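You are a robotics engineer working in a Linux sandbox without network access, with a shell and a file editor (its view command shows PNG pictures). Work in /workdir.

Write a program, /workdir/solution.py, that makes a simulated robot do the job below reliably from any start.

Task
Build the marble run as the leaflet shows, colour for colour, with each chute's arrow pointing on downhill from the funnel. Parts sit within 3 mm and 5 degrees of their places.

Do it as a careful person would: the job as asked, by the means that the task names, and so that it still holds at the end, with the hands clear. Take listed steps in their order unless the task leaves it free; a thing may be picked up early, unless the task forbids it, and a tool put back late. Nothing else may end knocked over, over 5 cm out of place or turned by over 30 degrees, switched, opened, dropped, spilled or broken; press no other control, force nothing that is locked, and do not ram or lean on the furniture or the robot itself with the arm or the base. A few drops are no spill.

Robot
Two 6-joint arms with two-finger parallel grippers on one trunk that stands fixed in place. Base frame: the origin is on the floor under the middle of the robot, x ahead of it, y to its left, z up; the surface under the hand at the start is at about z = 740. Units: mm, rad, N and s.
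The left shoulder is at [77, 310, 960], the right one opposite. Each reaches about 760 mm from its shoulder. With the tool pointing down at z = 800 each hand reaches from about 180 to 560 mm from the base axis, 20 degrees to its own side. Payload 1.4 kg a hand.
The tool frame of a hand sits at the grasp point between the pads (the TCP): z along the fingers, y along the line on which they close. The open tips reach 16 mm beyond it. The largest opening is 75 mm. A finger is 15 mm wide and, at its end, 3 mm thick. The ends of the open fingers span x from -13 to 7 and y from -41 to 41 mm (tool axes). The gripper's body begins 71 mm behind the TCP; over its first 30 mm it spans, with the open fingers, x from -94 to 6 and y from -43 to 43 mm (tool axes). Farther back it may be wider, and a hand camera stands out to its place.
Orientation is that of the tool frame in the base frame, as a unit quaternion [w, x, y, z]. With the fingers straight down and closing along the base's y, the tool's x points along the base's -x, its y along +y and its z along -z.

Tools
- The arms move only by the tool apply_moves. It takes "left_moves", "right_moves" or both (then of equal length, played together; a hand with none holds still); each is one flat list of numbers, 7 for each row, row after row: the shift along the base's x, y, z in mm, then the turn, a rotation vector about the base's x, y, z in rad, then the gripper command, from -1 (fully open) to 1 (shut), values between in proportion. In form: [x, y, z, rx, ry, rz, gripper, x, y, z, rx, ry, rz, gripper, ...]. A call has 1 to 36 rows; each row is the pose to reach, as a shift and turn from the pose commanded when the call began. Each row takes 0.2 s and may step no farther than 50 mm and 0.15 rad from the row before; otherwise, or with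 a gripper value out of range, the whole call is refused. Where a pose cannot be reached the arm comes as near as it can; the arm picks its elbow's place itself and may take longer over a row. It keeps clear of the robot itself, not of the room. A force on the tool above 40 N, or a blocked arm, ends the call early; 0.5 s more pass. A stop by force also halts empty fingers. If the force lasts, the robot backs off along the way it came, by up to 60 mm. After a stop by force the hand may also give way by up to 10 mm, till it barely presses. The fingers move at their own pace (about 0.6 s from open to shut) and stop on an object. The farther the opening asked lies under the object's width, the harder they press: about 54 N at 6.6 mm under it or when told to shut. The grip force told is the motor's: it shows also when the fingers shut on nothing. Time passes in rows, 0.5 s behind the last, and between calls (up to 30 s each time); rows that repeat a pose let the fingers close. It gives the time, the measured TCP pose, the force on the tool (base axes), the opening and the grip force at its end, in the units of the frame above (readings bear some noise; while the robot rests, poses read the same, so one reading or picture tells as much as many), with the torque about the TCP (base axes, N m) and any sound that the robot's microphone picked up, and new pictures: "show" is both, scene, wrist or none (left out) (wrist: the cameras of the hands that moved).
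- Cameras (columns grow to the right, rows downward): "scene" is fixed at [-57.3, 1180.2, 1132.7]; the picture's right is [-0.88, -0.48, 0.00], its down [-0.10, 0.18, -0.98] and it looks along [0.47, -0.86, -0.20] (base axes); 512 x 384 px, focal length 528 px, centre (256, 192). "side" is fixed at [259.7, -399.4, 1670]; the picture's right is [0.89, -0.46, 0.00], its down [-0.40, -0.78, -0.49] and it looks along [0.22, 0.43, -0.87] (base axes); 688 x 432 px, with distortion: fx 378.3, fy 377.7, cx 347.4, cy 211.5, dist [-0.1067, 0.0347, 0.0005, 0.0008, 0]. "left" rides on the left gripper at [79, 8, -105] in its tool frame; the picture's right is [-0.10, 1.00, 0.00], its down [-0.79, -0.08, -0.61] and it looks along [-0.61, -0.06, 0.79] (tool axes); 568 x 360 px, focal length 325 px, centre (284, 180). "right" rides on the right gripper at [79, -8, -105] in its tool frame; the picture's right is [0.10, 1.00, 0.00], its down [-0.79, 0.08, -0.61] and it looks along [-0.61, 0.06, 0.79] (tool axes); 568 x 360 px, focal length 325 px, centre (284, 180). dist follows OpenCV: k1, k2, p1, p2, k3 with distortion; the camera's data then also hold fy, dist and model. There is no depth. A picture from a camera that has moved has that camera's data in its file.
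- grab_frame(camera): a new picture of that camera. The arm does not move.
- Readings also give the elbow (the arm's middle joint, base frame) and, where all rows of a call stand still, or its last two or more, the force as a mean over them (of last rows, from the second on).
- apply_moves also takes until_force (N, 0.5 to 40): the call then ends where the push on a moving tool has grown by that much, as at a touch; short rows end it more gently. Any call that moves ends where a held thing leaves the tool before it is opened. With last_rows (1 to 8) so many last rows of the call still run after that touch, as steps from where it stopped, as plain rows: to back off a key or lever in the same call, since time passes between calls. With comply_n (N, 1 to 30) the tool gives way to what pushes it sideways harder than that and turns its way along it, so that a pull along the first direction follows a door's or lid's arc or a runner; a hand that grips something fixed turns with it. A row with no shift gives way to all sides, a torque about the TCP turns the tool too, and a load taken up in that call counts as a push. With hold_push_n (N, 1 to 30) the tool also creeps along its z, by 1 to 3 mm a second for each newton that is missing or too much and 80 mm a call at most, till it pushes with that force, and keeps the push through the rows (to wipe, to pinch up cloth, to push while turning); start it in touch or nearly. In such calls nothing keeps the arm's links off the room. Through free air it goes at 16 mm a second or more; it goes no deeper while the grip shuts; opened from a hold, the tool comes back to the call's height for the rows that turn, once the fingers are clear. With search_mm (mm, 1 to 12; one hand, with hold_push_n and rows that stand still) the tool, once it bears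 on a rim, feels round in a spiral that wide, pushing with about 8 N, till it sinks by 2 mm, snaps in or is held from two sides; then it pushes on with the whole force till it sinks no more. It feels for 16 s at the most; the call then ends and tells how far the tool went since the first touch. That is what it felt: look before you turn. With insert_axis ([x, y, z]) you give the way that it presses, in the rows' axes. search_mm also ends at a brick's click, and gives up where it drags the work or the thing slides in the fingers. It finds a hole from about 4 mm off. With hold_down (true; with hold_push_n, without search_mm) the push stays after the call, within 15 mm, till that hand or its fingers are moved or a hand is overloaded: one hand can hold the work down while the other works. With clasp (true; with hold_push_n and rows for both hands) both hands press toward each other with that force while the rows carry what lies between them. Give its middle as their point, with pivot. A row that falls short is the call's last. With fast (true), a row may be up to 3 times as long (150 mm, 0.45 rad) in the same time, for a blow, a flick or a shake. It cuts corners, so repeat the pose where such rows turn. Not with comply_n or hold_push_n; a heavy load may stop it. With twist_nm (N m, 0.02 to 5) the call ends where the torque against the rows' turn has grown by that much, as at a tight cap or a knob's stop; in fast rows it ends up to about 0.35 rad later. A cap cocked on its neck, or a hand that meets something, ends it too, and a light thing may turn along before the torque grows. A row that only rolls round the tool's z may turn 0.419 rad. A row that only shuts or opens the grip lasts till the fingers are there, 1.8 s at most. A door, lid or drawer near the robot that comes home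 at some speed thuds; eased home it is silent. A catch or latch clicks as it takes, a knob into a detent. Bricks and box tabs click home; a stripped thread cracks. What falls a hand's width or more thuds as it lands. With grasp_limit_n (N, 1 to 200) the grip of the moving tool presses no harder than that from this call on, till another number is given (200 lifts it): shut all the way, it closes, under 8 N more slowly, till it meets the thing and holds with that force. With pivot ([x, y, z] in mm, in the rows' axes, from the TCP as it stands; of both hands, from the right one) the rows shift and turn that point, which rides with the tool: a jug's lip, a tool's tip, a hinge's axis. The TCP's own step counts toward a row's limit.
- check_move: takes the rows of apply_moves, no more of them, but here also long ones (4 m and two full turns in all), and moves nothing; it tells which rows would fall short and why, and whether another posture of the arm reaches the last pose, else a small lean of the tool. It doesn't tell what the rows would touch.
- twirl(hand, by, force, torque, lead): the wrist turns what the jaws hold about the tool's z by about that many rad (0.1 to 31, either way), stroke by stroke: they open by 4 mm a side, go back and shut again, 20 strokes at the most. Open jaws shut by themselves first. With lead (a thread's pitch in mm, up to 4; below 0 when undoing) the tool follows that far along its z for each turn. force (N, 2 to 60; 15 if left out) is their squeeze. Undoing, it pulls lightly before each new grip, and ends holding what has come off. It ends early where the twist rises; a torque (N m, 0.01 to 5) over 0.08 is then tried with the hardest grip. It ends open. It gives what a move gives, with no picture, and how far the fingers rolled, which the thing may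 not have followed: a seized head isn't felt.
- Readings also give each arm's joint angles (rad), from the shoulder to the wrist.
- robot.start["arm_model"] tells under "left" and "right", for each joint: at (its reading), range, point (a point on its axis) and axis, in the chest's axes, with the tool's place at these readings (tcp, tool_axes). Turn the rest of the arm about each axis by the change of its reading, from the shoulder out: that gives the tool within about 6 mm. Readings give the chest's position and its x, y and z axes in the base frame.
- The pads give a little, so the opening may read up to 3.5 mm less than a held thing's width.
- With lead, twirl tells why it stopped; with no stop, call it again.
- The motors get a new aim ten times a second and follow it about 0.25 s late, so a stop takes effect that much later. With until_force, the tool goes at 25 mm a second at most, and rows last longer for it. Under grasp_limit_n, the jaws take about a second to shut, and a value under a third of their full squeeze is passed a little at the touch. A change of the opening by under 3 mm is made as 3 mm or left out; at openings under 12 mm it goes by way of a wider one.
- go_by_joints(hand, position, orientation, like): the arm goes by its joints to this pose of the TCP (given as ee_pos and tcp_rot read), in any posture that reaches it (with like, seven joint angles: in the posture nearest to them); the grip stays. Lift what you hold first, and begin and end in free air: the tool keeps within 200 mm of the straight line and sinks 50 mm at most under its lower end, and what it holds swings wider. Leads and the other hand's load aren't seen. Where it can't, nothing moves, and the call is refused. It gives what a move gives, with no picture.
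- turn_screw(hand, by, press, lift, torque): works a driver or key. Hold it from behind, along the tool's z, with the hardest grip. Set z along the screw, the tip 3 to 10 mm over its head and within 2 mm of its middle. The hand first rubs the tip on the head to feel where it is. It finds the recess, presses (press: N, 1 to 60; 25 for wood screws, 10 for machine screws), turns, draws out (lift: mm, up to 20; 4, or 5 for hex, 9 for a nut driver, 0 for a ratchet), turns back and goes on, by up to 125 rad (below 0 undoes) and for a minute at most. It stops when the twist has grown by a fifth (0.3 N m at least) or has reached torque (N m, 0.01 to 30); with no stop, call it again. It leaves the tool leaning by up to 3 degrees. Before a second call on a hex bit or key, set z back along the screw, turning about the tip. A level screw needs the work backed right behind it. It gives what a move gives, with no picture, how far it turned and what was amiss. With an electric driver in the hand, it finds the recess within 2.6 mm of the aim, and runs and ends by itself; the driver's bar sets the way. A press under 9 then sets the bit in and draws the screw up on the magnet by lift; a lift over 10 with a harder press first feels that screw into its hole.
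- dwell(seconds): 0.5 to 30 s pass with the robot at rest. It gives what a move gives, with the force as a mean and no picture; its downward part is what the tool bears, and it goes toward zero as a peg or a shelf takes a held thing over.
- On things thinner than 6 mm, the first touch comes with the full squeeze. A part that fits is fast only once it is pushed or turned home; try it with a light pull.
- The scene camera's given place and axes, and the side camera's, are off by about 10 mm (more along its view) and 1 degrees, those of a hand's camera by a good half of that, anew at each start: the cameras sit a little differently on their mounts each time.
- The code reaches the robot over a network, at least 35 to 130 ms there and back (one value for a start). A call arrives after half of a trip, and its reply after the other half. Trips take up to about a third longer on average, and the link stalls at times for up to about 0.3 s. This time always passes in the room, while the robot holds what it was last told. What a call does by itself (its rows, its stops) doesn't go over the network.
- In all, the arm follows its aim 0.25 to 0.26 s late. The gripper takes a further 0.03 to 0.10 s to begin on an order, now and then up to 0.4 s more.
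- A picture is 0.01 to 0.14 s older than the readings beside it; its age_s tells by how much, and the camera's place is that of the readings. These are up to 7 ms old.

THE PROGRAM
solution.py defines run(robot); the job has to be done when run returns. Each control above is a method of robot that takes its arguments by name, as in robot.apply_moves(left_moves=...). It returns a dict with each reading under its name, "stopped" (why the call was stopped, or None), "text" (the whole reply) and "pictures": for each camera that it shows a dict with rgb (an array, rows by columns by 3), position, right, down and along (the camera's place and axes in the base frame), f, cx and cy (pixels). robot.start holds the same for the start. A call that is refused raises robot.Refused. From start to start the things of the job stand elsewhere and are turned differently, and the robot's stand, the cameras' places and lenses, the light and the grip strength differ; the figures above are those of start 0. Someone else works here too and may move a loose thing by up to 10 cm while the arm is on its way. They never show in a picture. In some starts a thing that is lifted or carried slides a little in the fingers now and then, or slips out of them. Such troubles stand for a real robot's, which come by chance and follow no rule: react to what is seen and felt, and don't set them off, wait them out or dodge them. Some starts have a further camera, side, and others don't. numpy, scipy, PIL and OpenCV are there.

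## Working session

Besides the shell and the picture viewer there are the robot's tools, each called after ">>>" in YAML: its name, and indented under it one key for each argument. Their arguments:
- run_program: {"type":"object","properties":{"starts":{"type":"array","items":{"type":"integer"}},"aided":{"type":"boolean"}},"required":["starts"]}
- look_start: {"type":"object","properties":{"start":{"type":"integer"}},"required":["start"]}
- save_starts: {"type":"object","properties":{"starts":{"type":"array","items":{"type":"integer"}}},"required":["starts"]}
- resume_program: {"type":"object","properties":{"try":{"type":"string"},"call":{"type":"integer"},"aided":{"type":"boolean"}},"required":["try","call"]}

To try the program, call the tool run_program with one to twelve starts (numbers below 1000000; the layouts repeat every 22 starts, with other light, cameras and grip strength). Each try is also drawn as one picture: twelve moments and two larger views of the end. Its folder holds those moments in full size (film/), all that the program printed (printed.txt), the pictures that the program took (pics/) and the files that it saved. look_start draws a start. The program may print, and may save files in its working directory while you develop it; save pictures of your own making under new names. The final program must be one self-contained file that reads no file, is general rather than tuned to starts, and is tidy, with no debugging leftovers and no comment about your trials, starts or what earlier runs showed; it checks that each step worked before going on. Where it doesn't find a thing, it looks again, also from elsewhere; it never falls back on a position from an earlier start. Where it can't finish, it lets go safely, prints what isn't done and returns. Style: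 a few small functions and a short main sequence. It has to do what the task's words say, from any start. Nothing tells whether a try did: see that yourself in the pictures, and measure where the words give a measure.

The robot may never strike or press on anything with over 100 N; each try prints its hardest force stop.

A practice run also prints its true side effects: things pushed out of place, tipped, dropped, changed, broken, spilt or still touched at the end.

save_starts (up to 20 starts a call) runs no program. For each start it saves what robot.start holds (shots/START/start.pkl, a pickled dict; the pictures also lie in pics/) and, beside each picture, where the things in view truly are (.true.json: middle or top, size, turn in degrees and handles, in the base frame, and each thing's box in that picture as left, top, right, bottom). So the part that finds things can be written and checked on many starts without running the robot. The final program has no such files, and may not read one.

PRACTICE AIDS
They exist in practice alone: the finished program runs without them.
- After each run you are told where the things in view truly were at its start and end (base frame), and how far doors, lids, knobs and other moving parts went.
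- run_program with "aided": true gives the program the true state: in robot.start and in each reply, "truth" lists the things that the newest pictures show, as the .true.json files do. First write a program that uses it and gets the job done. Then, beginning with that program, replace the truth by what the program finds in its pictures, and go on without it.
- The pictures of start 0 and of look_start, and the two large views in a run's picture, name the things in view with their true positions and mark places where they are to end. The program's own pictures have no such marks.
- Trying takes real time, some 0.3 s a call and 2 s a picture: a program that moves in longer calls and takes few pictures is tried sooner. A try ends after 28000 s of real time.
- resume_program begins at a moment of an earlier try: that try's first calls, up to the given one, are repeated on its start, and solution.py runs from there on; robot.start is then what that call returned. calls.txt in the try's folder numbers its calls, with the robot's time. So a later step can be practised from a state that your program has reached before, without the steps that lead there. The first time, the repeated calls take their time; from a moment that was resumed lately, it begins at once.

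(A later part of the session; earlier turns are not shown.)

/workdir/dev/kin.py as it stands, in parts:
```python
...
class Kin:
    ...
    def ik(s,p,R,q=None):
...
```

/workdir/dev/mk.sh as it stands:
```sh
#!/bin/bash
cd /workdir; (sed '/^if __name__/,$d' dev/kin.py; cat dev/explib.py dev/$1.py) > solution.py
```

>>> run_program:
  starts: [0,1]

```text
start 0: the program ran to its end; ended at 132 s after 149 calls; force stops 0; side effects: none; picture: runs/004_start0/film.png
truly, at the start (base frame, mm): marble run base middle [574.0, 42.0, 755.0], turned -95.0 degrees; red column middle [483.0, 208.0, 769.0], turned -56.0 degrees; red column middle [692.0, -102.0, 769.0], turned -77.0 degrees; red column middle [470.0, 402.0, 769.0], turned -125.0 degrees; blue column middle [470.0, -121.0, 769.0], turned -103.0 degrees; blue column middle [417.0, 285.0, 769.0], turned -98.0 degrees; yellow column middle [468.0, -290.0, 769.0], turned -98.0 degrees; green column middle [554.0, 213.0, 769.0], turned -90.0 degrees; orange chute middle [615.0, 252.0, 769.0], turned -82.0 degrees; purple chute middle [548.0, -204.0, 769.0], turned 96.0 degrees; teal chute middle [619.0, -158.0, 769.0], turned -82.0 degrees; yellow funnel middle [713.0, 284.0, 768.0], turned -110.0 degrees; pink turret middle [478.0, -214.0, 768.0], turned -77.0 degrees; pink turret middle [493.0, 284.0, 768.0], turned -65.0 degrees; pink turret middle [740.0, -203.0, 768.0], turned -61.0 degrees
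truly, at the end (base frame, mm): marble run base middle [574.0, 42.0, 755.0], turned -95.0 degrees; red column middle [483.0, 208.0, 769.0], turned -56.0 degrees; red column middle [692.0, -102.0, 769.0], turned -77.0 degrees; red column middle [470.0, 402.0, 769.0], turned -125.0 degrees; blue column middle [470.0, -121.0, 769.0], turned -103.0 degrees; blue column middle [417.0, 285.0, 769.0], turned -98.0 degrees; yellow column middle [468.0, -290.0, 769.0], turned -98.0 degrees; green column middle [554.0, 213.0, 769.0], turned -90.0 degrees; orange chute middle [615.0, 252.0, 769.0], turned -82.0 degrees; purple chute middle [548.0, -204.0, 769.0], turned 96.0 degrees; teal chute middle [619.0, -158.0, 769.0], turned -82.0 degrees; yellow funnel middle [713.0, 284.0, 768.0], turned -110.0 degrees; pink turret middle [478.0, -214.0, 768.0], turned -77.0 degrees; pink turret middle [493.0, 284.0, 768.0], turned -65.0 degrees; pink turret middle [740.0, -203.0, 768.0], turned -61.0 degrees

start 1: the program ran to its end; ended at 144 s after 149 calls; force stops 0; side effects: none; picture: runs/004_start1/film.png
truly, at the start (base frame, mm): marble run base middle [603.0, 48.0, 755.0], turned -114.0 degrees; red column middle [425.0, 99.0, 769.0], turned -64.0 degrees; red column middle [737.0, -120.0, 769.0], turned -89.0 degrees; red column middle [486.0, 360.0, 769.0], turned -85.0 degrees; blue column middle [421.0, -101.0, 769.0], turned -92.0 degrees; blue column middle [465.0, 286.0, 769.0], turned -95.0 degrees; yellow column middle [489.0, -332.0, 769.0], turned -76.0 degrees; green column middle [521.0, 218.0, 769.0], turned -110.0 degrees; orange chute middle [609.0, 301.0, 769.0], turned -85.0 degrees; purple chute middle [533.0, -220.0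, 769.0], turned 93.0 degrees; teal chute middle [628.0, -184.0, 769.0], turned -95.0 degrees; yellow funnel middle [730.0, 249.0, 768.0], turned -73.0 degrees; pink turret middle [456.0, -238.0, 768.0], turned -73.0 degrees; pink turret middle [541.0, 281.0, 768.0], turned -86.0 degrees; pink turret middle [733.0, -198.0, 768.0], turned -93.0 degrees
truly, at the end (base frame, mm): marble run base middle [603.0, 48.0, 755.0], turned -114.0 degrees; red column middle [425.0, 99.0, 769.0], turned -64.0 degrees; red column middle [737.0, -120.0, 769.0], turned -89.0 degrees; red column middle [486.0, 360.0, 769.0], turned -85.0 degrees; blue column middle [421.0, -101.0, 769.0], turned -92.0 degrees; blue column middle [465.0, 286.0, 769.0], turned -95.0 degrees; yellow column middle [489.0, -332.0, 769.0], turned -76.0 degrees; green column middle [521.0, 218.0, 769.0], turned -110.0 degrees; orange chute middle [609.0, 301.0, 769.0], turned -85.0 degrees; purple chute middle [533.0, -220.0, 769.0], turned 93.0 degrees; teal chute middle [628.0, -184.0, 769.0], turned -95.0 degrees; yellow funnel middle [730.0, 249.0, 768.0], turned -73.0 degrees; pink turret middle [456.0, -238.0, 768.0], turned -73.0 degrees; pink turret middle [541.0, 281.0, 768.0], turned -86.0 degrees; pink turret middle [733.0, -198.0, 768.0], turned -93.0 degrees; leaflet middle [903.0, -46.0, 873.0], turned -99.0 degrees
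```

```bash
cd /workdir; cat > dev/an3.py <<'E'
import pickle, numpy as np, sys
sys.path.insert(0,'dev')
from kin import *
np.set_printoptions(precision=1,suppress=True,linewidth=200)
L=pickle.load(open(sys.argv[1]+'/log.pkl','rb'))
k=Kin(L[0][2],'right'); q=None
for e in L[1:int(sys.argv[2])]:
    n,kw,o,(p,R)=e
    qm=np.array(o['right_joint angles'])[J]
    qc,_=k.ik(p,R,qm)
    print(n[:5],p,np.array(o['right_ee_pos'])-p,'dq',(qm-qc)*1000,'qc',(qc*1000)%1000//1,'F',o['right_wrist_force'])
E
python3 dev/an3.py runs/004_start0 77
```

```text
go_by [ 348.  -186.1  955.7] [ 0.1 -0.2  0. ] dq [-2.   0.6 -0.7 -0.  -1.3  0. ] qc [327. 296. 578. 257. 561. 322.] F [0.3, 0.4, 0.7]
apply [620. -30. 880.] [-2.6 -6.4  1.9] dq [ -6.5 -22.9  30.4  -2.3   9.3   5.1] qc [449. 893. 123. 286. 570. 999.] F [-13.5, -7.5, 0.1]
dwell [620. -30. 880.] [-2.5 -6.2  2.4] dq [ -6.5 -22.9  28.4  -2.3   9.3   7.1] qc [449. 893. 123. 286. 570. 999.] F [-6.5, -4.2, 0.6]
apply [623. -30. 880.] [ 0.  -3.9  4.3] dq [ -4.1 -19.   22.5 -11.3   9.1   6.7] qc [447. 906.  99. 297. 568. 998.] F [-10.2, -4.8, -1.1]
apply [626. -30. 880.] [ 0.5 -2.   6.5] dq [ -1.7 -18.4  16.3 -10.7   8.9   6.4] qc [444. 920.  74. 308. 567. 996.] F [-13.9, -6.1, 0.2]
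apply [629. -30. 880.] [ 1.2 -1.8  5.8] dq [ -2.2 -14.2  11.8  -9.5   8.7   7. ] qc [442. 934.  49. 320. 565. 995.] F [-10.2, -5.3, -0.8]
apply [632. -30. 880.] [ 1.3 -1.   6.9] dq [  0.1 -14.4   7.2  -4.6  10.5   8.6] qc [439. 948.  22. 332. 563. 993.] F [-14.2, -6.1, -1.4]
apply [635. -30. 880.] [-0.1 -0.4  6. ] dq [  2.5 -17.1  15.5  -8.3  11.2   8.1] qc [437. 963. 995. 345. 561. 991.] F [-10.8, -5.1, -1.4]
apply [632. -30. 880.] [2.1 0.5 5.8] dq [ 2.1 -4.4 -8.8  2.3 10.5  6.6] qc [439. 948.  22. 332. 563. 993.] F [2.5, 2.0, 2.3]
apply [629. -30. 880.] [-0.5 -1.8 -5. ] dq [-0.2  9.8 -5.2  9.5  8.7  5. ] qc [442. 934.  49. 320. 565. 995.] F [5.4, 2.0, 0.9]
apply [626. -30. 880.] [-0.1 -2.1 -9.3] dq [ -1.7  20.6 -11.7  12.3   6.9   3.4] qc [444. 920.  74. 308. 567. 996.] F [8.7, 5.0, -1.1]
apply [623. -30. 880.] [ -0.6  -3.6 -12. ] dq [-4.1 23.  -8.5 13.7  5.1  1.7] qc [447. 906.  99. 297. 568. 998.] F [15.6, 6.7, -1.0]
apply [620. -30. 880.] [  0.5  -3.2 -11.5] dq [ -4.5  28.1 -16.6  15.7   3.3   2.1] qc [449. 893. 123. 286. 570. 999.] F [8.8, 3.3, -0.7]
apply [617. -30. 880.] [  0.2  -3.5 -11.6] dq [ -5.   26.9 -18.1  19.3   1.4   0.4] qc [452. 881. 147. 275. 572.   1.] F [10.1, 4.5, -0.7]
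apply [614. -30. 880.] [  0.8  -3.6 -12.1] dq [ -5.5  26.5 -16.   15.6   1.5  -1.3] qc [454. 868. 169. 265. 574.   3.] F [12.1, 5.2, 0.1]
apply [611. -30. 880.] [ -0.2  -4.4 -12.1] dq [-7.1 23.8 -9.3 13.7 -0.3 -3. ] qc [457. 856. 192. 255. 576.   4.] F [7.6, 3.4, -0.7]
apply [608. -30. 880.] [ -0.5  -2.9 -11.9] dq [ -3.6  24.8 -11.1  14.4  -2.2  -4.7] qc [459. 844. 214. 245. 578.   6.] F [8.3, 3.6, -1.3]
apply [605. -30. 880.] [  0.1  -3.8 -11.5] dq [ -6.2  24.7 -13.5  14.9  -4.2  -6.4] qc [462. 832. 235. 236. 580.   8.] F [5.8, 1.9, -2.5]
apply [611. -30. 880.] [-1.9 -2.6 -5.7] dq [-3.1  2.8 10.7 -0.3 -2.3 -3. ] qc [457. 856. 192. 255. 576.   4.] F [-4.3, -3.8, -0.3]
apply [617. -30. 880.] [ 1.1  0.6 10.1] dq [ -0.  -21.1   7.9  -8.7   1.4  -1.6] qc [452. 881. 147. 275. 572.   1.] F [-8.1, -4.4, -0.6]
apply [623. -30. 880.] [-1.2  0.9  5.1] dq [  2.9 -17.   15.5  -9.3   5.1   1.7] qc [447. 906.  99. 297. 568. 998.] F [-7.3, -3.6, -1.0]
apply [629. -30. 880.] [-1.   3.1  7.7] dq [  6.8 -16.2   8.8  -6.5   7.7   5. ] qc [442. 934.  49. 320. 565. 995.] F [-15.7, -5.9, -0.7]
apply [620. -30. 880.] [ 0.2  0.3 -7.6] dq [  0.5  21.1 -13.6   6.6   3.3   0.1] qc [449. 893. 123. 286. 570. 999.] F [6.2, 3.3, -0.3]
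apply [620. -27. 880.] [-0.4 -1.1 -7.8] dq [-0.7 14.8 -2.   1.4  1.5 -1.3] qc [454. 900. 112. 291. 574.   3.] F [3.2, 1.7, -0.1]
apply [620. -24. 880.] [-1.  -3.3 -7.8] dq [-3.7  8.3  9.9 -4.1 -2.3 -4.7] qc [459. 906. 100. 297. 578.   6.] F [-0.5, -0.4, -1.4]
apply [620. -21. 880.] [-0.8 -3.1 -4.8] dq [-3.8  1.7 12.1 -4.7 -6.1 -8.1] qc [464. 913.  87. 302. 582.  10.] F [-0.4, -1.1, -0.2]
apply [620. -18. 880.] [-0.2 -1.6 -0.3] dq [ -3.8  -4.    8.5  -4.5  -5.8 -10.5] qc [469. 920.  75. 308. 585.  13.] F [-10.9, -6.8, -2.0]
apply [620. -15. 880.] [ 0.5 -2.1  3.5] dq [ -5.8 -10.9  10.3  -5.4  -6.5  -9.8] qc [474. 926.  62. 314. 589.  16.] F [-6.4, -3.9, -1.2]
apply [620. -18. 880.] [0.8 0.2 3.7] dq [-1.8 -5.  -2.5  0.5 -4.8 -8.5] qc [469. 920.  75. 308. 585.  13.] F [-1.1, -1.1, 0.6]
apply [620. -21. 880.] [1.5 1.6 3.5] dq [  1.2   1.7 -12.9   6.3  -1.1  -5.1] qc [464. 913.  87. 302. 582.  10.] F [3.3, 2.3, 1.4]
apply [620. -24. 880.] [-1.6  2.  -3.5] dq [ 4.3  8.3 -6.1  7.9  2.7 -1.7] qc [459. 906. 100. 297. 578.   6.] F [4.5, 2.1, 0.6]
apply [620. -27. 880.] [-1.7  2.6 -5.6] dq [  6.3  14.8 -11.   10.4   5.5   1.7] qc [454. 900. 112. 291. 574.   3.] F [5.7, 3.5, -0.2]
apply [620. -30. 880.] [-2.4  1.  -9.9] dq [ 4.5 19.1 -8.6 10.6  9.3  3.1] qc [449. 893. 123. 286. 570. 999.] F [7.4, 5.0, -0.5]
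apply [620. -33. 880.] [ -3.3   0.7 -12. ] dq [ 4.6 20.3 -4.   9.8  9.1  6.5] qc [444. 887. 134. 281. 566. 996.] F [11.0, 5.2, -0.7]
apply [620. -36. 880.] [ -2.7   0.6 -12.2] dq [ 3.7 22.4 -8.  11.8  9.9  7. ] qc [439. 881. 146. 276. 563. 993.] F [7.7, 4.8, -0.1]
apply [620. -39. 880.] [ -2.6   1.1 -11.7] dq [ 5.9 23.3 -9.9 12.7  9.8  7.4] qc [434. 875. 156. 271. 559. 989.] F [8.5, 5.1, 0.0]
apply [620. -42. 880.] [ -3.5   1.4 -12. ] dq [ 7.1 20.1 -3.4  7.4 11.6  8.9] qc [428. 869. 167. 266. 555. 986.] F [10.9, 4.7, -0.1]
apply [620. -45. 880.] [ -2.9   1.  -12.2] dq [ 5.4 22.8 -6.8 10.  12.5  8.4] qc [423. 864. 177. 262. 551. 982.] F [7.2, 4.0, -0.5]
apply [620. -39. 880.] [ -4.   -2.1 -12.5] dq [ 0.9 12.3 12.1  2.7  6.8  1.4] qc [434. 875. 156. 271. 559. 989.] F [0.4, 0.7, -1.8]
apply [620. -33. 880.] [-1.  -4.3 -5.2] dq [-6.4  0.3 13.  -2.2 -0.9 -5.5] qc [444. 887. 134. 281. 566. 996.] F [-8.6, -4.9, -1.3]
apply [620. -27. 880.] [ 0.  -1.3  2.9] dq [ -2.7 -10.2  12.   -8.6  -5.5  -8.3] qc [454. 900. 112. 291. 574.   3.] F [-5.8, -3.5, 0.2]
apply [620. -21. 880.] [ 1.  -1.6  8. ] dq [ -3.8 -18.3  12.   -7.7  -6.1 -10.1] qc [464. 913.  87. 302. 582.  10.] F [-10.0, -5.4, -1.4]
apply [620. -30. 880.] [0.1 3.2 3.3] dq [ 4.5  0.1 -8.6  4.6  2.3 -1.9] qc [449. 893. 123. 286. 570. 999.] F [3.3, 1.8, 1.1]
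apply [620. -30. 883.] [0.2 2.9 0.5] dq [ 4.5  1.1 -1.9 -5.   3.3 -1.9] qc [449. 890. 116. 296. 570. 999.] F [1.2, 0.6, -1.1]
apply [620. -30. 886.] [-1.1  1.9 -3.7] dq [ 4.5  5.9  5.1 -7.8  3.3 -1.9] qc [449. 888. 109. 305. 570. 999.] F [-8.5, -4.3, -1.5]
apply [620. -30. 889.] [-2.   1.1 -6.8] dq [ 4.5  6.6  9.2 -6.7  3.3 -1.9] qc [449. 885. 102. 315. 570. 999.] F [-3.7, -1.0, -1.7]
apply [620. -30. 892.] [-2.1  0.9 -8.1] dq [ 4.5 11.2  7.6 -4.6  3.3 -1.9] qc [449. 882.  95. 325. 570. 999.] F [-10.3, -4.9, -2.1]
apply [620. -30. 895.] [ -2.3   0.5 -10.3] dq [ 2.5 11.6 12.2 -7.7  3.3 -1.9] qc [449. 880.  87. 335. 570. 999.] F [-2.2, -0.2, -2.0]
apply [620. -30. 892.] [-2.2  0.4 -7.5] dq [ 2.5  9.2  4.6  2.4  3.3 -1.9] qc [449. 882.  95. 325. 570. 999.] F [-0.7, 0.1, -1.3]
apply [620. -30. 889.] [-2.2  0.4 -4.6] dq [ 2.5  6.6 -2.8 10.3  3.3 -1.9] qc [449. 885. 102. 315. 570. 999.] F [1.0, 0.9, -0.6]
apply [620. -30. 886.] [-2.   0.3 -2.7] dq [ 2.5  3.9 -2.9 12.2  3.3 -1.9] qc [449. 888. 109. 305. 570. 999.] F [5.2, 3.4, 1.0]
apply [620. -30. 883.] [-1.3  1.3  0.4] dq [ 2.5  1.1 -8.9 13.   3.3 -1.9] qc [449. 890. 116. 296. 570. 999.] F [3.9, 2.4, 0.7]
apply [620. -30. 880.] [-1.3  1.1  1.6] dq [ 2.5 -1.9 -6.6 11.6  3.3 -1.9] qc [449. 893. 123. 286. 570. 999.] F [9.1, 5.0, 0.9]
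apply [620. -30. 877.] [-1.4  1.1  2.2] dq [ 2.5 -3.  -4.1 11.2  3.3 -1.9] qc [449. 896. 130. 276. 570. 999.] F [3.0, 2.2, 0.1]
apply [620. -30. 874.] [-0.8  1.4  4.5] dq [ 4.5 -6.2 -5.5 11.7  3.3 -1.9] qc [449. 900. 136. 267. 570. 999.] F [-3.0, -0.7, 2.2]
apply [620. -30. 871.] [0.6 1.6 8.7] dq [  2.5  -9.5 -11.6  14.2   3.3  -1.9] qc [449. 903. 142. 257. 570. 999.] F [1.2, 0.8, 2.2]
apply [620. -30. 868.] [ 0.7  2.  10.5] dq [  2.5 -12.9 -12.5  15.5   3.3  -1.9] qc [449. 906. 148. 248. 570. 999.] F [4.7, 1.8, 2.1]
apply [620. -30. 865.] [-0.2  1.1 10. ] dq [  2.5 -15.4  -6.2  13.8   3.3  -1.9] qc [449. 910. 154. 239. 570. 999.] F [0.9, 1.0, 1.5]
apply [620. -30. 871.] [-0.2  1.   4.4] dq [ 2.5 -9.5  4.4 -4.8  3.3 -1.9] qc [449. 903. 142. 257. 570. 999.] F [-3.0, -1.3, 0.5]
apply [620. -30. 877.] [-2.2  0.2 -2.5] dq [ 2.5 -3.  12.9 -5.8  3.3 -1.9] qc [449. 896. 130. 276. 570. 999.] F [-5.7, -2.7, -1.7]
apply [620. -30. 883.] [-2.6 -0.1 -7.2] dq [  2.5   3.1  17.1 -12.    3.3  -1.9] qc [449. 890. 116. 296. 570. 999.] F [-5.1, -0.9, -1.3]
apply [620. -30. 889.] [-1.9  0.1 -8.2] dq [ 2.5  8.6 12.2 -8.7  2.3 -1.9] qc [449. 885. 102. 315. 570. 999.] F [-1.5, -0.2, -1.7]
apply [620. -30. 880.] [-0.2  1.   1.7] dq [ 2.5  0.1 -8.6  8.6  3.3 -1.9] qc [449. 893. 123. 286. 570. 999.] F [4.6, 2.8, 2.2]
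apply [628.2 -43.8 852.5] [ 1.2  2.6 15.2] dq [  4.7 -22.9  -7.9  13.7  10.7   6.3] qc [419. 933. 161. 208. 548. 979.] F [2.1, 2.8, 2.6]
apply [620. -30. 880.] [ -1.7  -5.9 -13.3] dq [-7.5 15.1 10.4  1.7 -3.7 -8.9] qc [449. 893. 123. 286. 570. 999.] F [5.7, 0.7, -4.2]
dwell [620. -30. 880.] [ -2.1  -5.3 -13.1] dq [-7.5 15.1  9.4  1.7 -4.7 -8.9] qc [449. 893. 123. 286. 570. 999.] F [-1.4, -1.9, -2.5]
apply [591.  -11.2 904.8] [ 4.6  0.9 -7.1] dq [ -3.4  25.6 -17.4  -8.9  -6.7 -10.7] qc [507. 791. 207. 305. 613.  38.] F [11.2, 4.4, 0.2]
apply [620. -30. 880.] [-3.4  0.8  4.6] dq [  6.5 -17.9  14.4   4.6  10.3   7.1] qc [449. 893. 123. 286. 570. 999.] F [-6.8, -2.4, 0.6]
dwell [620. -30. 880.] [-3.3  0.6  4.7] dq [  6.5 -17.9  14.4   4.6  10.3   9.1] qc [449. 893. 123. 286. 570. 999.] F [-6.6, -2.8, 0.6]
apply [626.4 -16.2 882.6] [ 1.8 -3.1  5.3] dq [ -4.4 -14.6  11.7  -7.    1.   -1.9] qc [467. 951.   6. 345. 583.  11.] F [-14.9, -8.1, -1.4]
apply [620. -30. 880.] [ -3.1   1.9 -14.5] dq [ 6.5 28.1 -8.6 10.7  9.3  7.1] qc [449. 893. 123. 286. 570. 999.] F [10.3, 5.3, -1.3]
dwell [620. -30. 880.] [ -3.1   1.7 -14.6] dq [ 6.5 28.1 -8.6 10.7 10.3  7.1] qc [449. 893. 123. 286. 570. 999.] F [5.8, 3.9, -1.0]
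apply [646.1 -11.  850.2] [ 1.9  0.8 10. ] dq [  1.2 -16.9   2.   -3.    4.7   2.2] qc [459.  96. 859. 347. 578.   6.] F [-14.2, -7.5, 0.0]
apply [620. -30. 880.] [ -1.1   1.6 -11. ] dq [  4.5  28.1 -18.6  13.7   9.3   7.1] qc [449. 893. 123. 286. 570. 999.] F [14.1, 7.9, -0.9]
dwell [620. -30. 880.] [ -1.1   1.4 -10.7] dq [  4.5  26.1 -18.6  13.7   9.3   7.1] qc [449. 893. 123. 286. 570. 999.] F [7.4, 4.3, -0.3]
apply [ 480. -200.  880.] [ 3.8  1.1 -4.2] dq [ -0.2  18.7  -7.6 -12.3   2.3   0.1] qc [234. 437. 707. 560. 570. 999.] F [7.7, 2.9, -0.7]
```

```bash
cd /workdir; dev/mk.sh e2
```

```text
(no output)
```

>>> run_program:
  starts: [0,1,3,14,17,26]
  aided: true

```text
start 0: the program ran to its end; ended at 41 s after 27 calls; force stops 0; side effects: none; picture: runs/005_start0/film.png
truly, at the start (base frame, mm): marble run base middle [574.0, 42.0, 755.0], turned -95.0 degrees; red column middle [483.0, 208.0, 769.0], turned -56.0 degrees; red column middle [692.0, -102.0, 769.0], turned -77.0 degrees; red column middle [470.0, 402.0, 769.0], turned -125.0 degrees; blue column middle [470.0, -121.0, 769.0], turned -103.0 degrees; blue column middle [417.0, 285.0, 769.0], turned -98.0 degrees; yellow column middle [468.0, -290.0, 769.0], turned -98.0 degrees; green column middle [554.0, 213.0, 769.0], turned -90.0 degrees; orange chute middle [615.0, 252.0, 769.0], turned -82.0 degrees; purple chute middle [548.0, -204.0, 769.0], turned 96.0 degrees; teal chute middle [619.0, -158.0, 769.0], turned -82.0 degrees; yellow funnel middle [713.0, 284.0, 768.0], turned -110.0 degrees; pink turret middle [478.0, -214.0, 768.0], turned -77.0 degrees; pink turret middle [493.0, 284.0, 768.0], turned -65.0 degrees; pink turret middle [740.0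, -203.0, 768.0], turned -61.0 degrees
truly, at the end (base frame, mm): marble run base middle [574.0, 42.0, 755.0], turned -95.0 degrees; red column middle [483.0, 208.0, 769.0], turned -56.0 degrees; red column middle [692.0, -102.0, 769.0], turned -77.0 degrees; red column middle [470.0, 402.0, 769.0], turned -125.0 degrees; blue column middle [470.0, -121.0, 769.0], turned -103.0 degrees; blue column middle [417.0, 285.0, 769.0], turned -98.0 degrees; yellow column middle [468.0, -290.0, 769.0], turned -98.0 degrees; green column middle [554.0, 213.0, 769.0], turned -90.0 degrees; orange chute middle [615.0, 252.0, 769.0], turned -82.0 degrees; purple chute middle [548.0, -204.0, 769.0], turned 96.0 degrees; teal chute middle [619.0, -158.0, 769.0], turned -82.0 degrees; yellow funnel middle [713.0, 284.0, 768.0], turned -110.0 degrees; pink turret middle [478.0, -214.0, 768.0], turned -77.0 degrees; pink turret middle [493.0, 284.0, 768.0], turned -65.0 degrees; pink turret middle [740.0, -203.0, 768.0], turned -61.0 degrees

start 1: the program ran to its end; ended at 45 s after 27 calls; force stops 0; side effects: none; picture: runs/005_start1/film.png
truly, at the start (base frame, mm): marble run base middle [603.0, 48.0, 755.0], turned -114.0 degrees; red column middle [425.0, 99.0, 769.0], turned -64.0 degrees; red column middle [737.0, -120.0, 769.0], turned -89.0 degrees; red column middle [486.0, 360.0, 769.0], turned -85.0 degrees; blue column middle [421.0, -101.0, 769.0], turned -92.0 degrees; blue column middle [465.0, 286.0, 769.0], turned -95.0 degrees; yellow column middle [489.0, -332.0, 769.0], turned -76.0 degrees; green column middle [521.0, 218.0, 769.0], turned -110.0 degrees; orange chute middle [609.0, 301.0, 769.0], turned -85.0 degrees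; purple chute middle [533.0, -220.0, 769.0], turned 93.0 degrees; teal chute middle [628.0, -184.0, 769.0], turned -95.0 degrees; yellow funnel middle [730.0, 249.0, 768.0], turned -73.0 degrees; pink turret middle [456.0, -238.0, 768.0], turned -73.0 degrees; pink turret middle [541.0, 281.0, 768.0], turned -86.0 degrees; pink turret middle [733.0, -198.0, 768.0], turned -93.0 degrees
truly, at the end (base frame, mm): marble run base middle [603.0, 48.0, 755.0], turned -114.0 degrees; red column middle [425.0, 99.0, 769.0], turned -64.0 degrees; red column middle [737.0, -120.0, 769.0], turned -89.0 degrees; red column middle [486.0, 360.0, 769.0], turned -85.0 degrees; blue column middle [421.0, -101.0, 769.0], turned -92.0 degrees; blue column middle [465.0, 286.0, 769.0], turned -95.0 degrees; yellow column middle [489.0, -332.0, 769.0], turned -76.0 degrees; green column middle [521.0, 218.0, 769.0], turned -110.0 degrees; orange chute middle [609.0, 301.0, 769.0], turned -85.0 degrees; purple chute middle [533.0, -220.0, 769.0], turned 93.0 degrees; teal chute middle [628.0, -184.0, 769.0], turned -95.0 degrees; yellow funnel middle [730.0, 249.0, 768.0], turned -73.0 degrees; pink turret middle [456.0, -238.0, 768.0], turned -73.0 degrees; pink turret middle [541.0, 281.0, 768.0], turned -86.0 degrees; pink turret middle [733.0, -198.0, 768.0], turned -93.0 degrees

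start 3: the program ran to its end; ended at 43 s after 27 calls; force stops 0; side effects: none; picture: runs/005_start3/film.png
truly, at the start (base frame, mm): marble run base middle [571.0, 51.0, 755.0], turned -91.0 degrees; red column middle [484.0, 225.0, 769.0], turned -100.0 degrees; red column middle [723.0, 21.0, 769.0], turned -65.0 degrees; red column middle [539.0, 400.0, 769.0], turned -111.0 degrees; blue column middle [499.0, -85.0, 769.0], turned -78.0 degrees; blue column middle [476.0, 289.0, 769.0], turned -106.0 degrees; yellow column middle [515.0, -310.0, 769.0], turned -68.0 degrees; green column middle [544.0, 223.0, 769.0], turned -101.0 degrees; orange chute middle [612.0, 307.0, 769.0], turned -99.0 degrees; purple chute middle [534.0, -196.0, 769.0], turned 84.0 degrees; teal chute middle [600.0, -210.0, 769.0], turned -87.0 degrees; yellow funnel middle [723.0, 270.0, 768.0], turned -76.0 degrees; pink turret middle [406.0, -162.0, 768.0], turned -94.0 degrees; pink turret middle [540.0, 290.0, 768.0], turned -90.0 degrees; pink turret middle [701.0, -218.0, 768.0], turned -92.0 degrees
truly, at the end (base frame, mm): marble run base middle [571.0, 51.0, 755.0], turned -91.0 degrees; red column middle [484.0, 225.0, 769.0], turned -100.0 degrees; red column middle [723.0, 21.0, 769.0], turned -65.0 degrees; red column middle [539.0, 400.0, 769.0], turned -111.0 degrees; blue column middle [499.0, -85.0, 769.0], turned -78.0 degrees; blue column middle [476.0, 289.0, 769.0], turned -106.0 degrees; yellow column middle [515.0, -310.0, 769.0], turned -68.0 degrees; green column middle [544.0, 223.0, 769.0], turned -101.0 degrees; orange chute middle [612.0, 307.0, 769.0], turned -99.0 degrees; purple chute middle [534.0, -196.0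, 769.0], turned 84.0 degrees; teal chute middle [600.0, -210.0, 769.0], turned -87.0 degrees; yellow funnel middle [723.0, 270.0, 768.0], turned -76.0 degrees; pink turret middle [406.0, -162.0, 768.0], turned -94.0 degrees; pink turret middle [540.0, 290.0, 768.0], turned -90.0 degrees; pink turret middle [701.0, -218.0, 768.0], turned -92.0 degrees

start 14: the program ran to its end; ended at 42 s after 27 calls; force stops 0; side effects: none; picture: runs/005_start14/film.png
truly, at the start (base frame, mm): marble run base middle [612.0, 59.0, 755.0], turned -74.0 degrees; red column middle [437.0, 202.0, 769.0], turned -121.0 degrees; red column middle [722.0, -105.0, 769.0], turned -118.0 degrees; red column middle [454.0, 358.0, 769.0], turned -99.0 degrees; blue column middle [409.0, -83.0, 769.0], turned -56.0 degrees; blue column middle [455.0, 286.0, 769.0], turned -120.0 degrees; yellow column middle [566.0, -321.0, 769.0], turned -60.0 degrees; green column middle [545.0, 225.0, 769.0], turned -80.0 degrees; orange chute middle [631.0, 300.0, 769.0], turned -89.0 degrees; purple chute middle [541.0, -185.0, 769.0], turned 75.0 degrees; teal chute middle [633.0, -198.0, 769.0], turned -90.0 degrees; yellow funnel middle [728.0, 284.0, 768.0], turned -106.0 degrees; pink turret middle [444.0, -211.0, 768.0], turned -82.0 degrees; pink turret middle [567.0, 322.0, 768.0], turned -100.0 degrees; pink turret middle [744.0, -203.0, 768.0], turned -76.0 degrees
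truly, at the end (base frame, mm): marble run base middle [612.0, 59.0, 755.0], turned -74.0 degrees; red column middle [437.0, 202.0, 769.0], turned -121.0 degrees; red column middle [722.0, -105.0, 769.0], turned -118.0 degrees; red column middle [454.0, 358.0, 769.0], turned -99.0 degrees; blue column middle [409.0, -83.0, 769.0], turned -56.0 degrees; blue column middle [455.0, 286.0, 769.0], turned -120.0 degrees; yellow column middle [566.0, -321.0, 769.0], turned -60.0 degrees; green column middle [545.0, 225.0, 769.0], turned -80.0 degrees; orange chute middle [631.0, 300.0, 769.0], turned -89.0 degrees; purple chute middle [541.0, -185.0, 769.0], turned 75.0 degrees; teal chute middle [633.0, -198.0, 769.0], turned -90.0 degrees; yellow funnel middle [728.0, 284.0, 768.0], turned -106.0 degrees; pink turret middle [444.0, -211.0, 768.0], turned -82.0 degrees; pink turret middle [567.0, 322.0, 768.0], turned -100.0 degrees; pink turret middle [744.0, -203.0, 768.0], turned -76.0 degrees

start 17: the program ran to its end; ended at 42 s after 27 calls; force stops 0; side effects: none; picture: runs/005_start17/film.png
truly, at the start (base frame, mm): marble run base middle [609.0, 50.0, 755.0], turned -109.0 degrees; red column middle [462.0, 233.0, 769.0], turned -92.0 degrees; red column middle [690.0, -129.0, 769.0], turned -87.0 degrees; red column middle [528.0, 391.0, 769.0], turned -82.0 degrees; blue column middle [433.0, -44.0, 769.0], turned -97.0 degrees; blue column middle [438.0, 327.0, 769.0], turned -57.0 degrees; yellow column middle [459.0, -250.0, 769.0], turned -69.0 degrees; green column middle [547.0, 233.0, 769.0], turned -98.0 degrees; orange chute middle [608.0, 331.0, 769.0], turned -96.0 degrees; purple chute middle [533.0, -180.0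, 769.0], turned 101.0 degrees; teal chute middle [604.0, -185.0, 769.0], turned -84.0 degrees; yellow funnel middle [760.0, 249.0, 768.0], turned -86.0 degrees; pink turret middle [414.0, -175.0, 768.0], turned -71.0 degrees; pink turret middle [521.0, 320.0, 768.0], turned -117.0 degrees; pink turret middle [702.0, -247.0, 768.0], turned -70.0 degrees
truly, at the end (base frame, mm): marble run base middle [658.0, 126.0, 755.0], turned -109.0 degrees; red column middle [462.0, 233.0, 769.0], turned -92.0 degrees; red column middle [690.0, -129.0, 769.0], turned -87.0 degrees; red column middle [528.0, 391.0, 769.0], turned -82.0 degrees; blue column middle [433.0, -44.0, 769.0], turned -97.0 degrees; blue column middle [438.0, 327.0, 769.0], turned -57.0 degrees; yellow column middle [459.0, -250.0, 769.0], turned -69.0 degrees; green column middle [547.0, 233.0, 769.0], turned -98.0 degrees; orange chute middle [608.0, 331.0, 769.0], turned -96.0 degrees; purple chute middle [533.0, -180.0, 769.0], turned 101.0 degrees; teal chute middle [604.0, -185.0, 769.0], turned -84.0 degrees; yellow funnel middle [760.0, 249.0, 768.0], turned -86.0 degrees; pink turret middle [414.0, -175.0, 768.0], turned -71.0 degrees; pink turret middle [521.0, 320.0, 768.0], turned -117.0 degrees; pink turret middle [702.0, -247.0, 768.0], turned -70.0 degrees

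start 26: the program ran to its end; ended at 41 s after 28 calls; force stops 0; side effects: none; picture: runs/005_start26/film.png
truly, at the start (base frame, mm): marble run base middle [569.0, 44.0, 755.0], turned -79.0 degrees; red column middle [452.0, 227.0, 769.0], turned -123.0 degrees; red column middle [602.0, -103.0, 769.0], turned -88.0 degrees; red column middle [494.0, 396.0, 769.0], turned -77.0 degrees; blue column middle [462.0, -115.0, 769.0], turned -82.0 degrees; blue column middle [413.0, 320.0, 769.0], turned -89.0 degrees; yellow column middle [478.0, -271.0, 769.0], turned -68.0 degrees; green column middle [550.0, 204.0, 769.0], turned -82.0 degrees; orange chute middle [605.0, 328.0, 769.0], turned -87.0 degrees; purple chute middle [539.0, -180.0, 769.0], turned 88.0 degrees; teal chute middle [618.0, -225.0, 769.0], turned -92.0 degrees; yellow funnel middle [685.0, 271.0, 768.0], turned -96.0 degrees; pink turret middle [465.0, -183.0, 768.0], turned -73.0 degrees; pink turret middle [535.0, 320.0, 768.0], turned -66.0 degrees; pink turret middle [724.0, -227.0, 768.0], turned -60.0 degrees
truly, at the end (base frame, mm): marble run base middle [569.0, 44.0, 755.0], turned -79.0 degrees; red column middle [452.0, 227.0, 769.0], turned -123.0 degrees; red column middle [602.0, -103.0, 769.0], turned -88.0 degrees; red column middle [494.0, 396.0, 769.0], turned -77.0 degrees; blue column middle [462.0, -115.0, 769.0], turned -82.0 degrees; blue column middle [413.0, 320.0, 769.0], turned -89.0 degrees; yellow column middle [478.0, -271.0, 769.0], turned -68.0 degrees; green column middle [550.0, 204.0, 769.0], turned -82.0 degrees; orange chute middle [605.0, 328.0, 769.0], turned -87.0 degrees; purple chute middle [539.0, -180.0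, 769.0], turned 88.0 degrees; teal chute middle [618.0, -225.0, 769.0], turned -92.0 degrees; yellow funnel middle [685.0, 271.0, 768.0], turned -96.0 degrees; pink turret middle [465.0, -183.0, 768.0], turned -73.0 degrees; pink turret middle [535.0, 320.0, 768.0], turned -66.0 degrees; pink turret middle [724.0, -227.0, 768.0], turned -60.0 degrees
```

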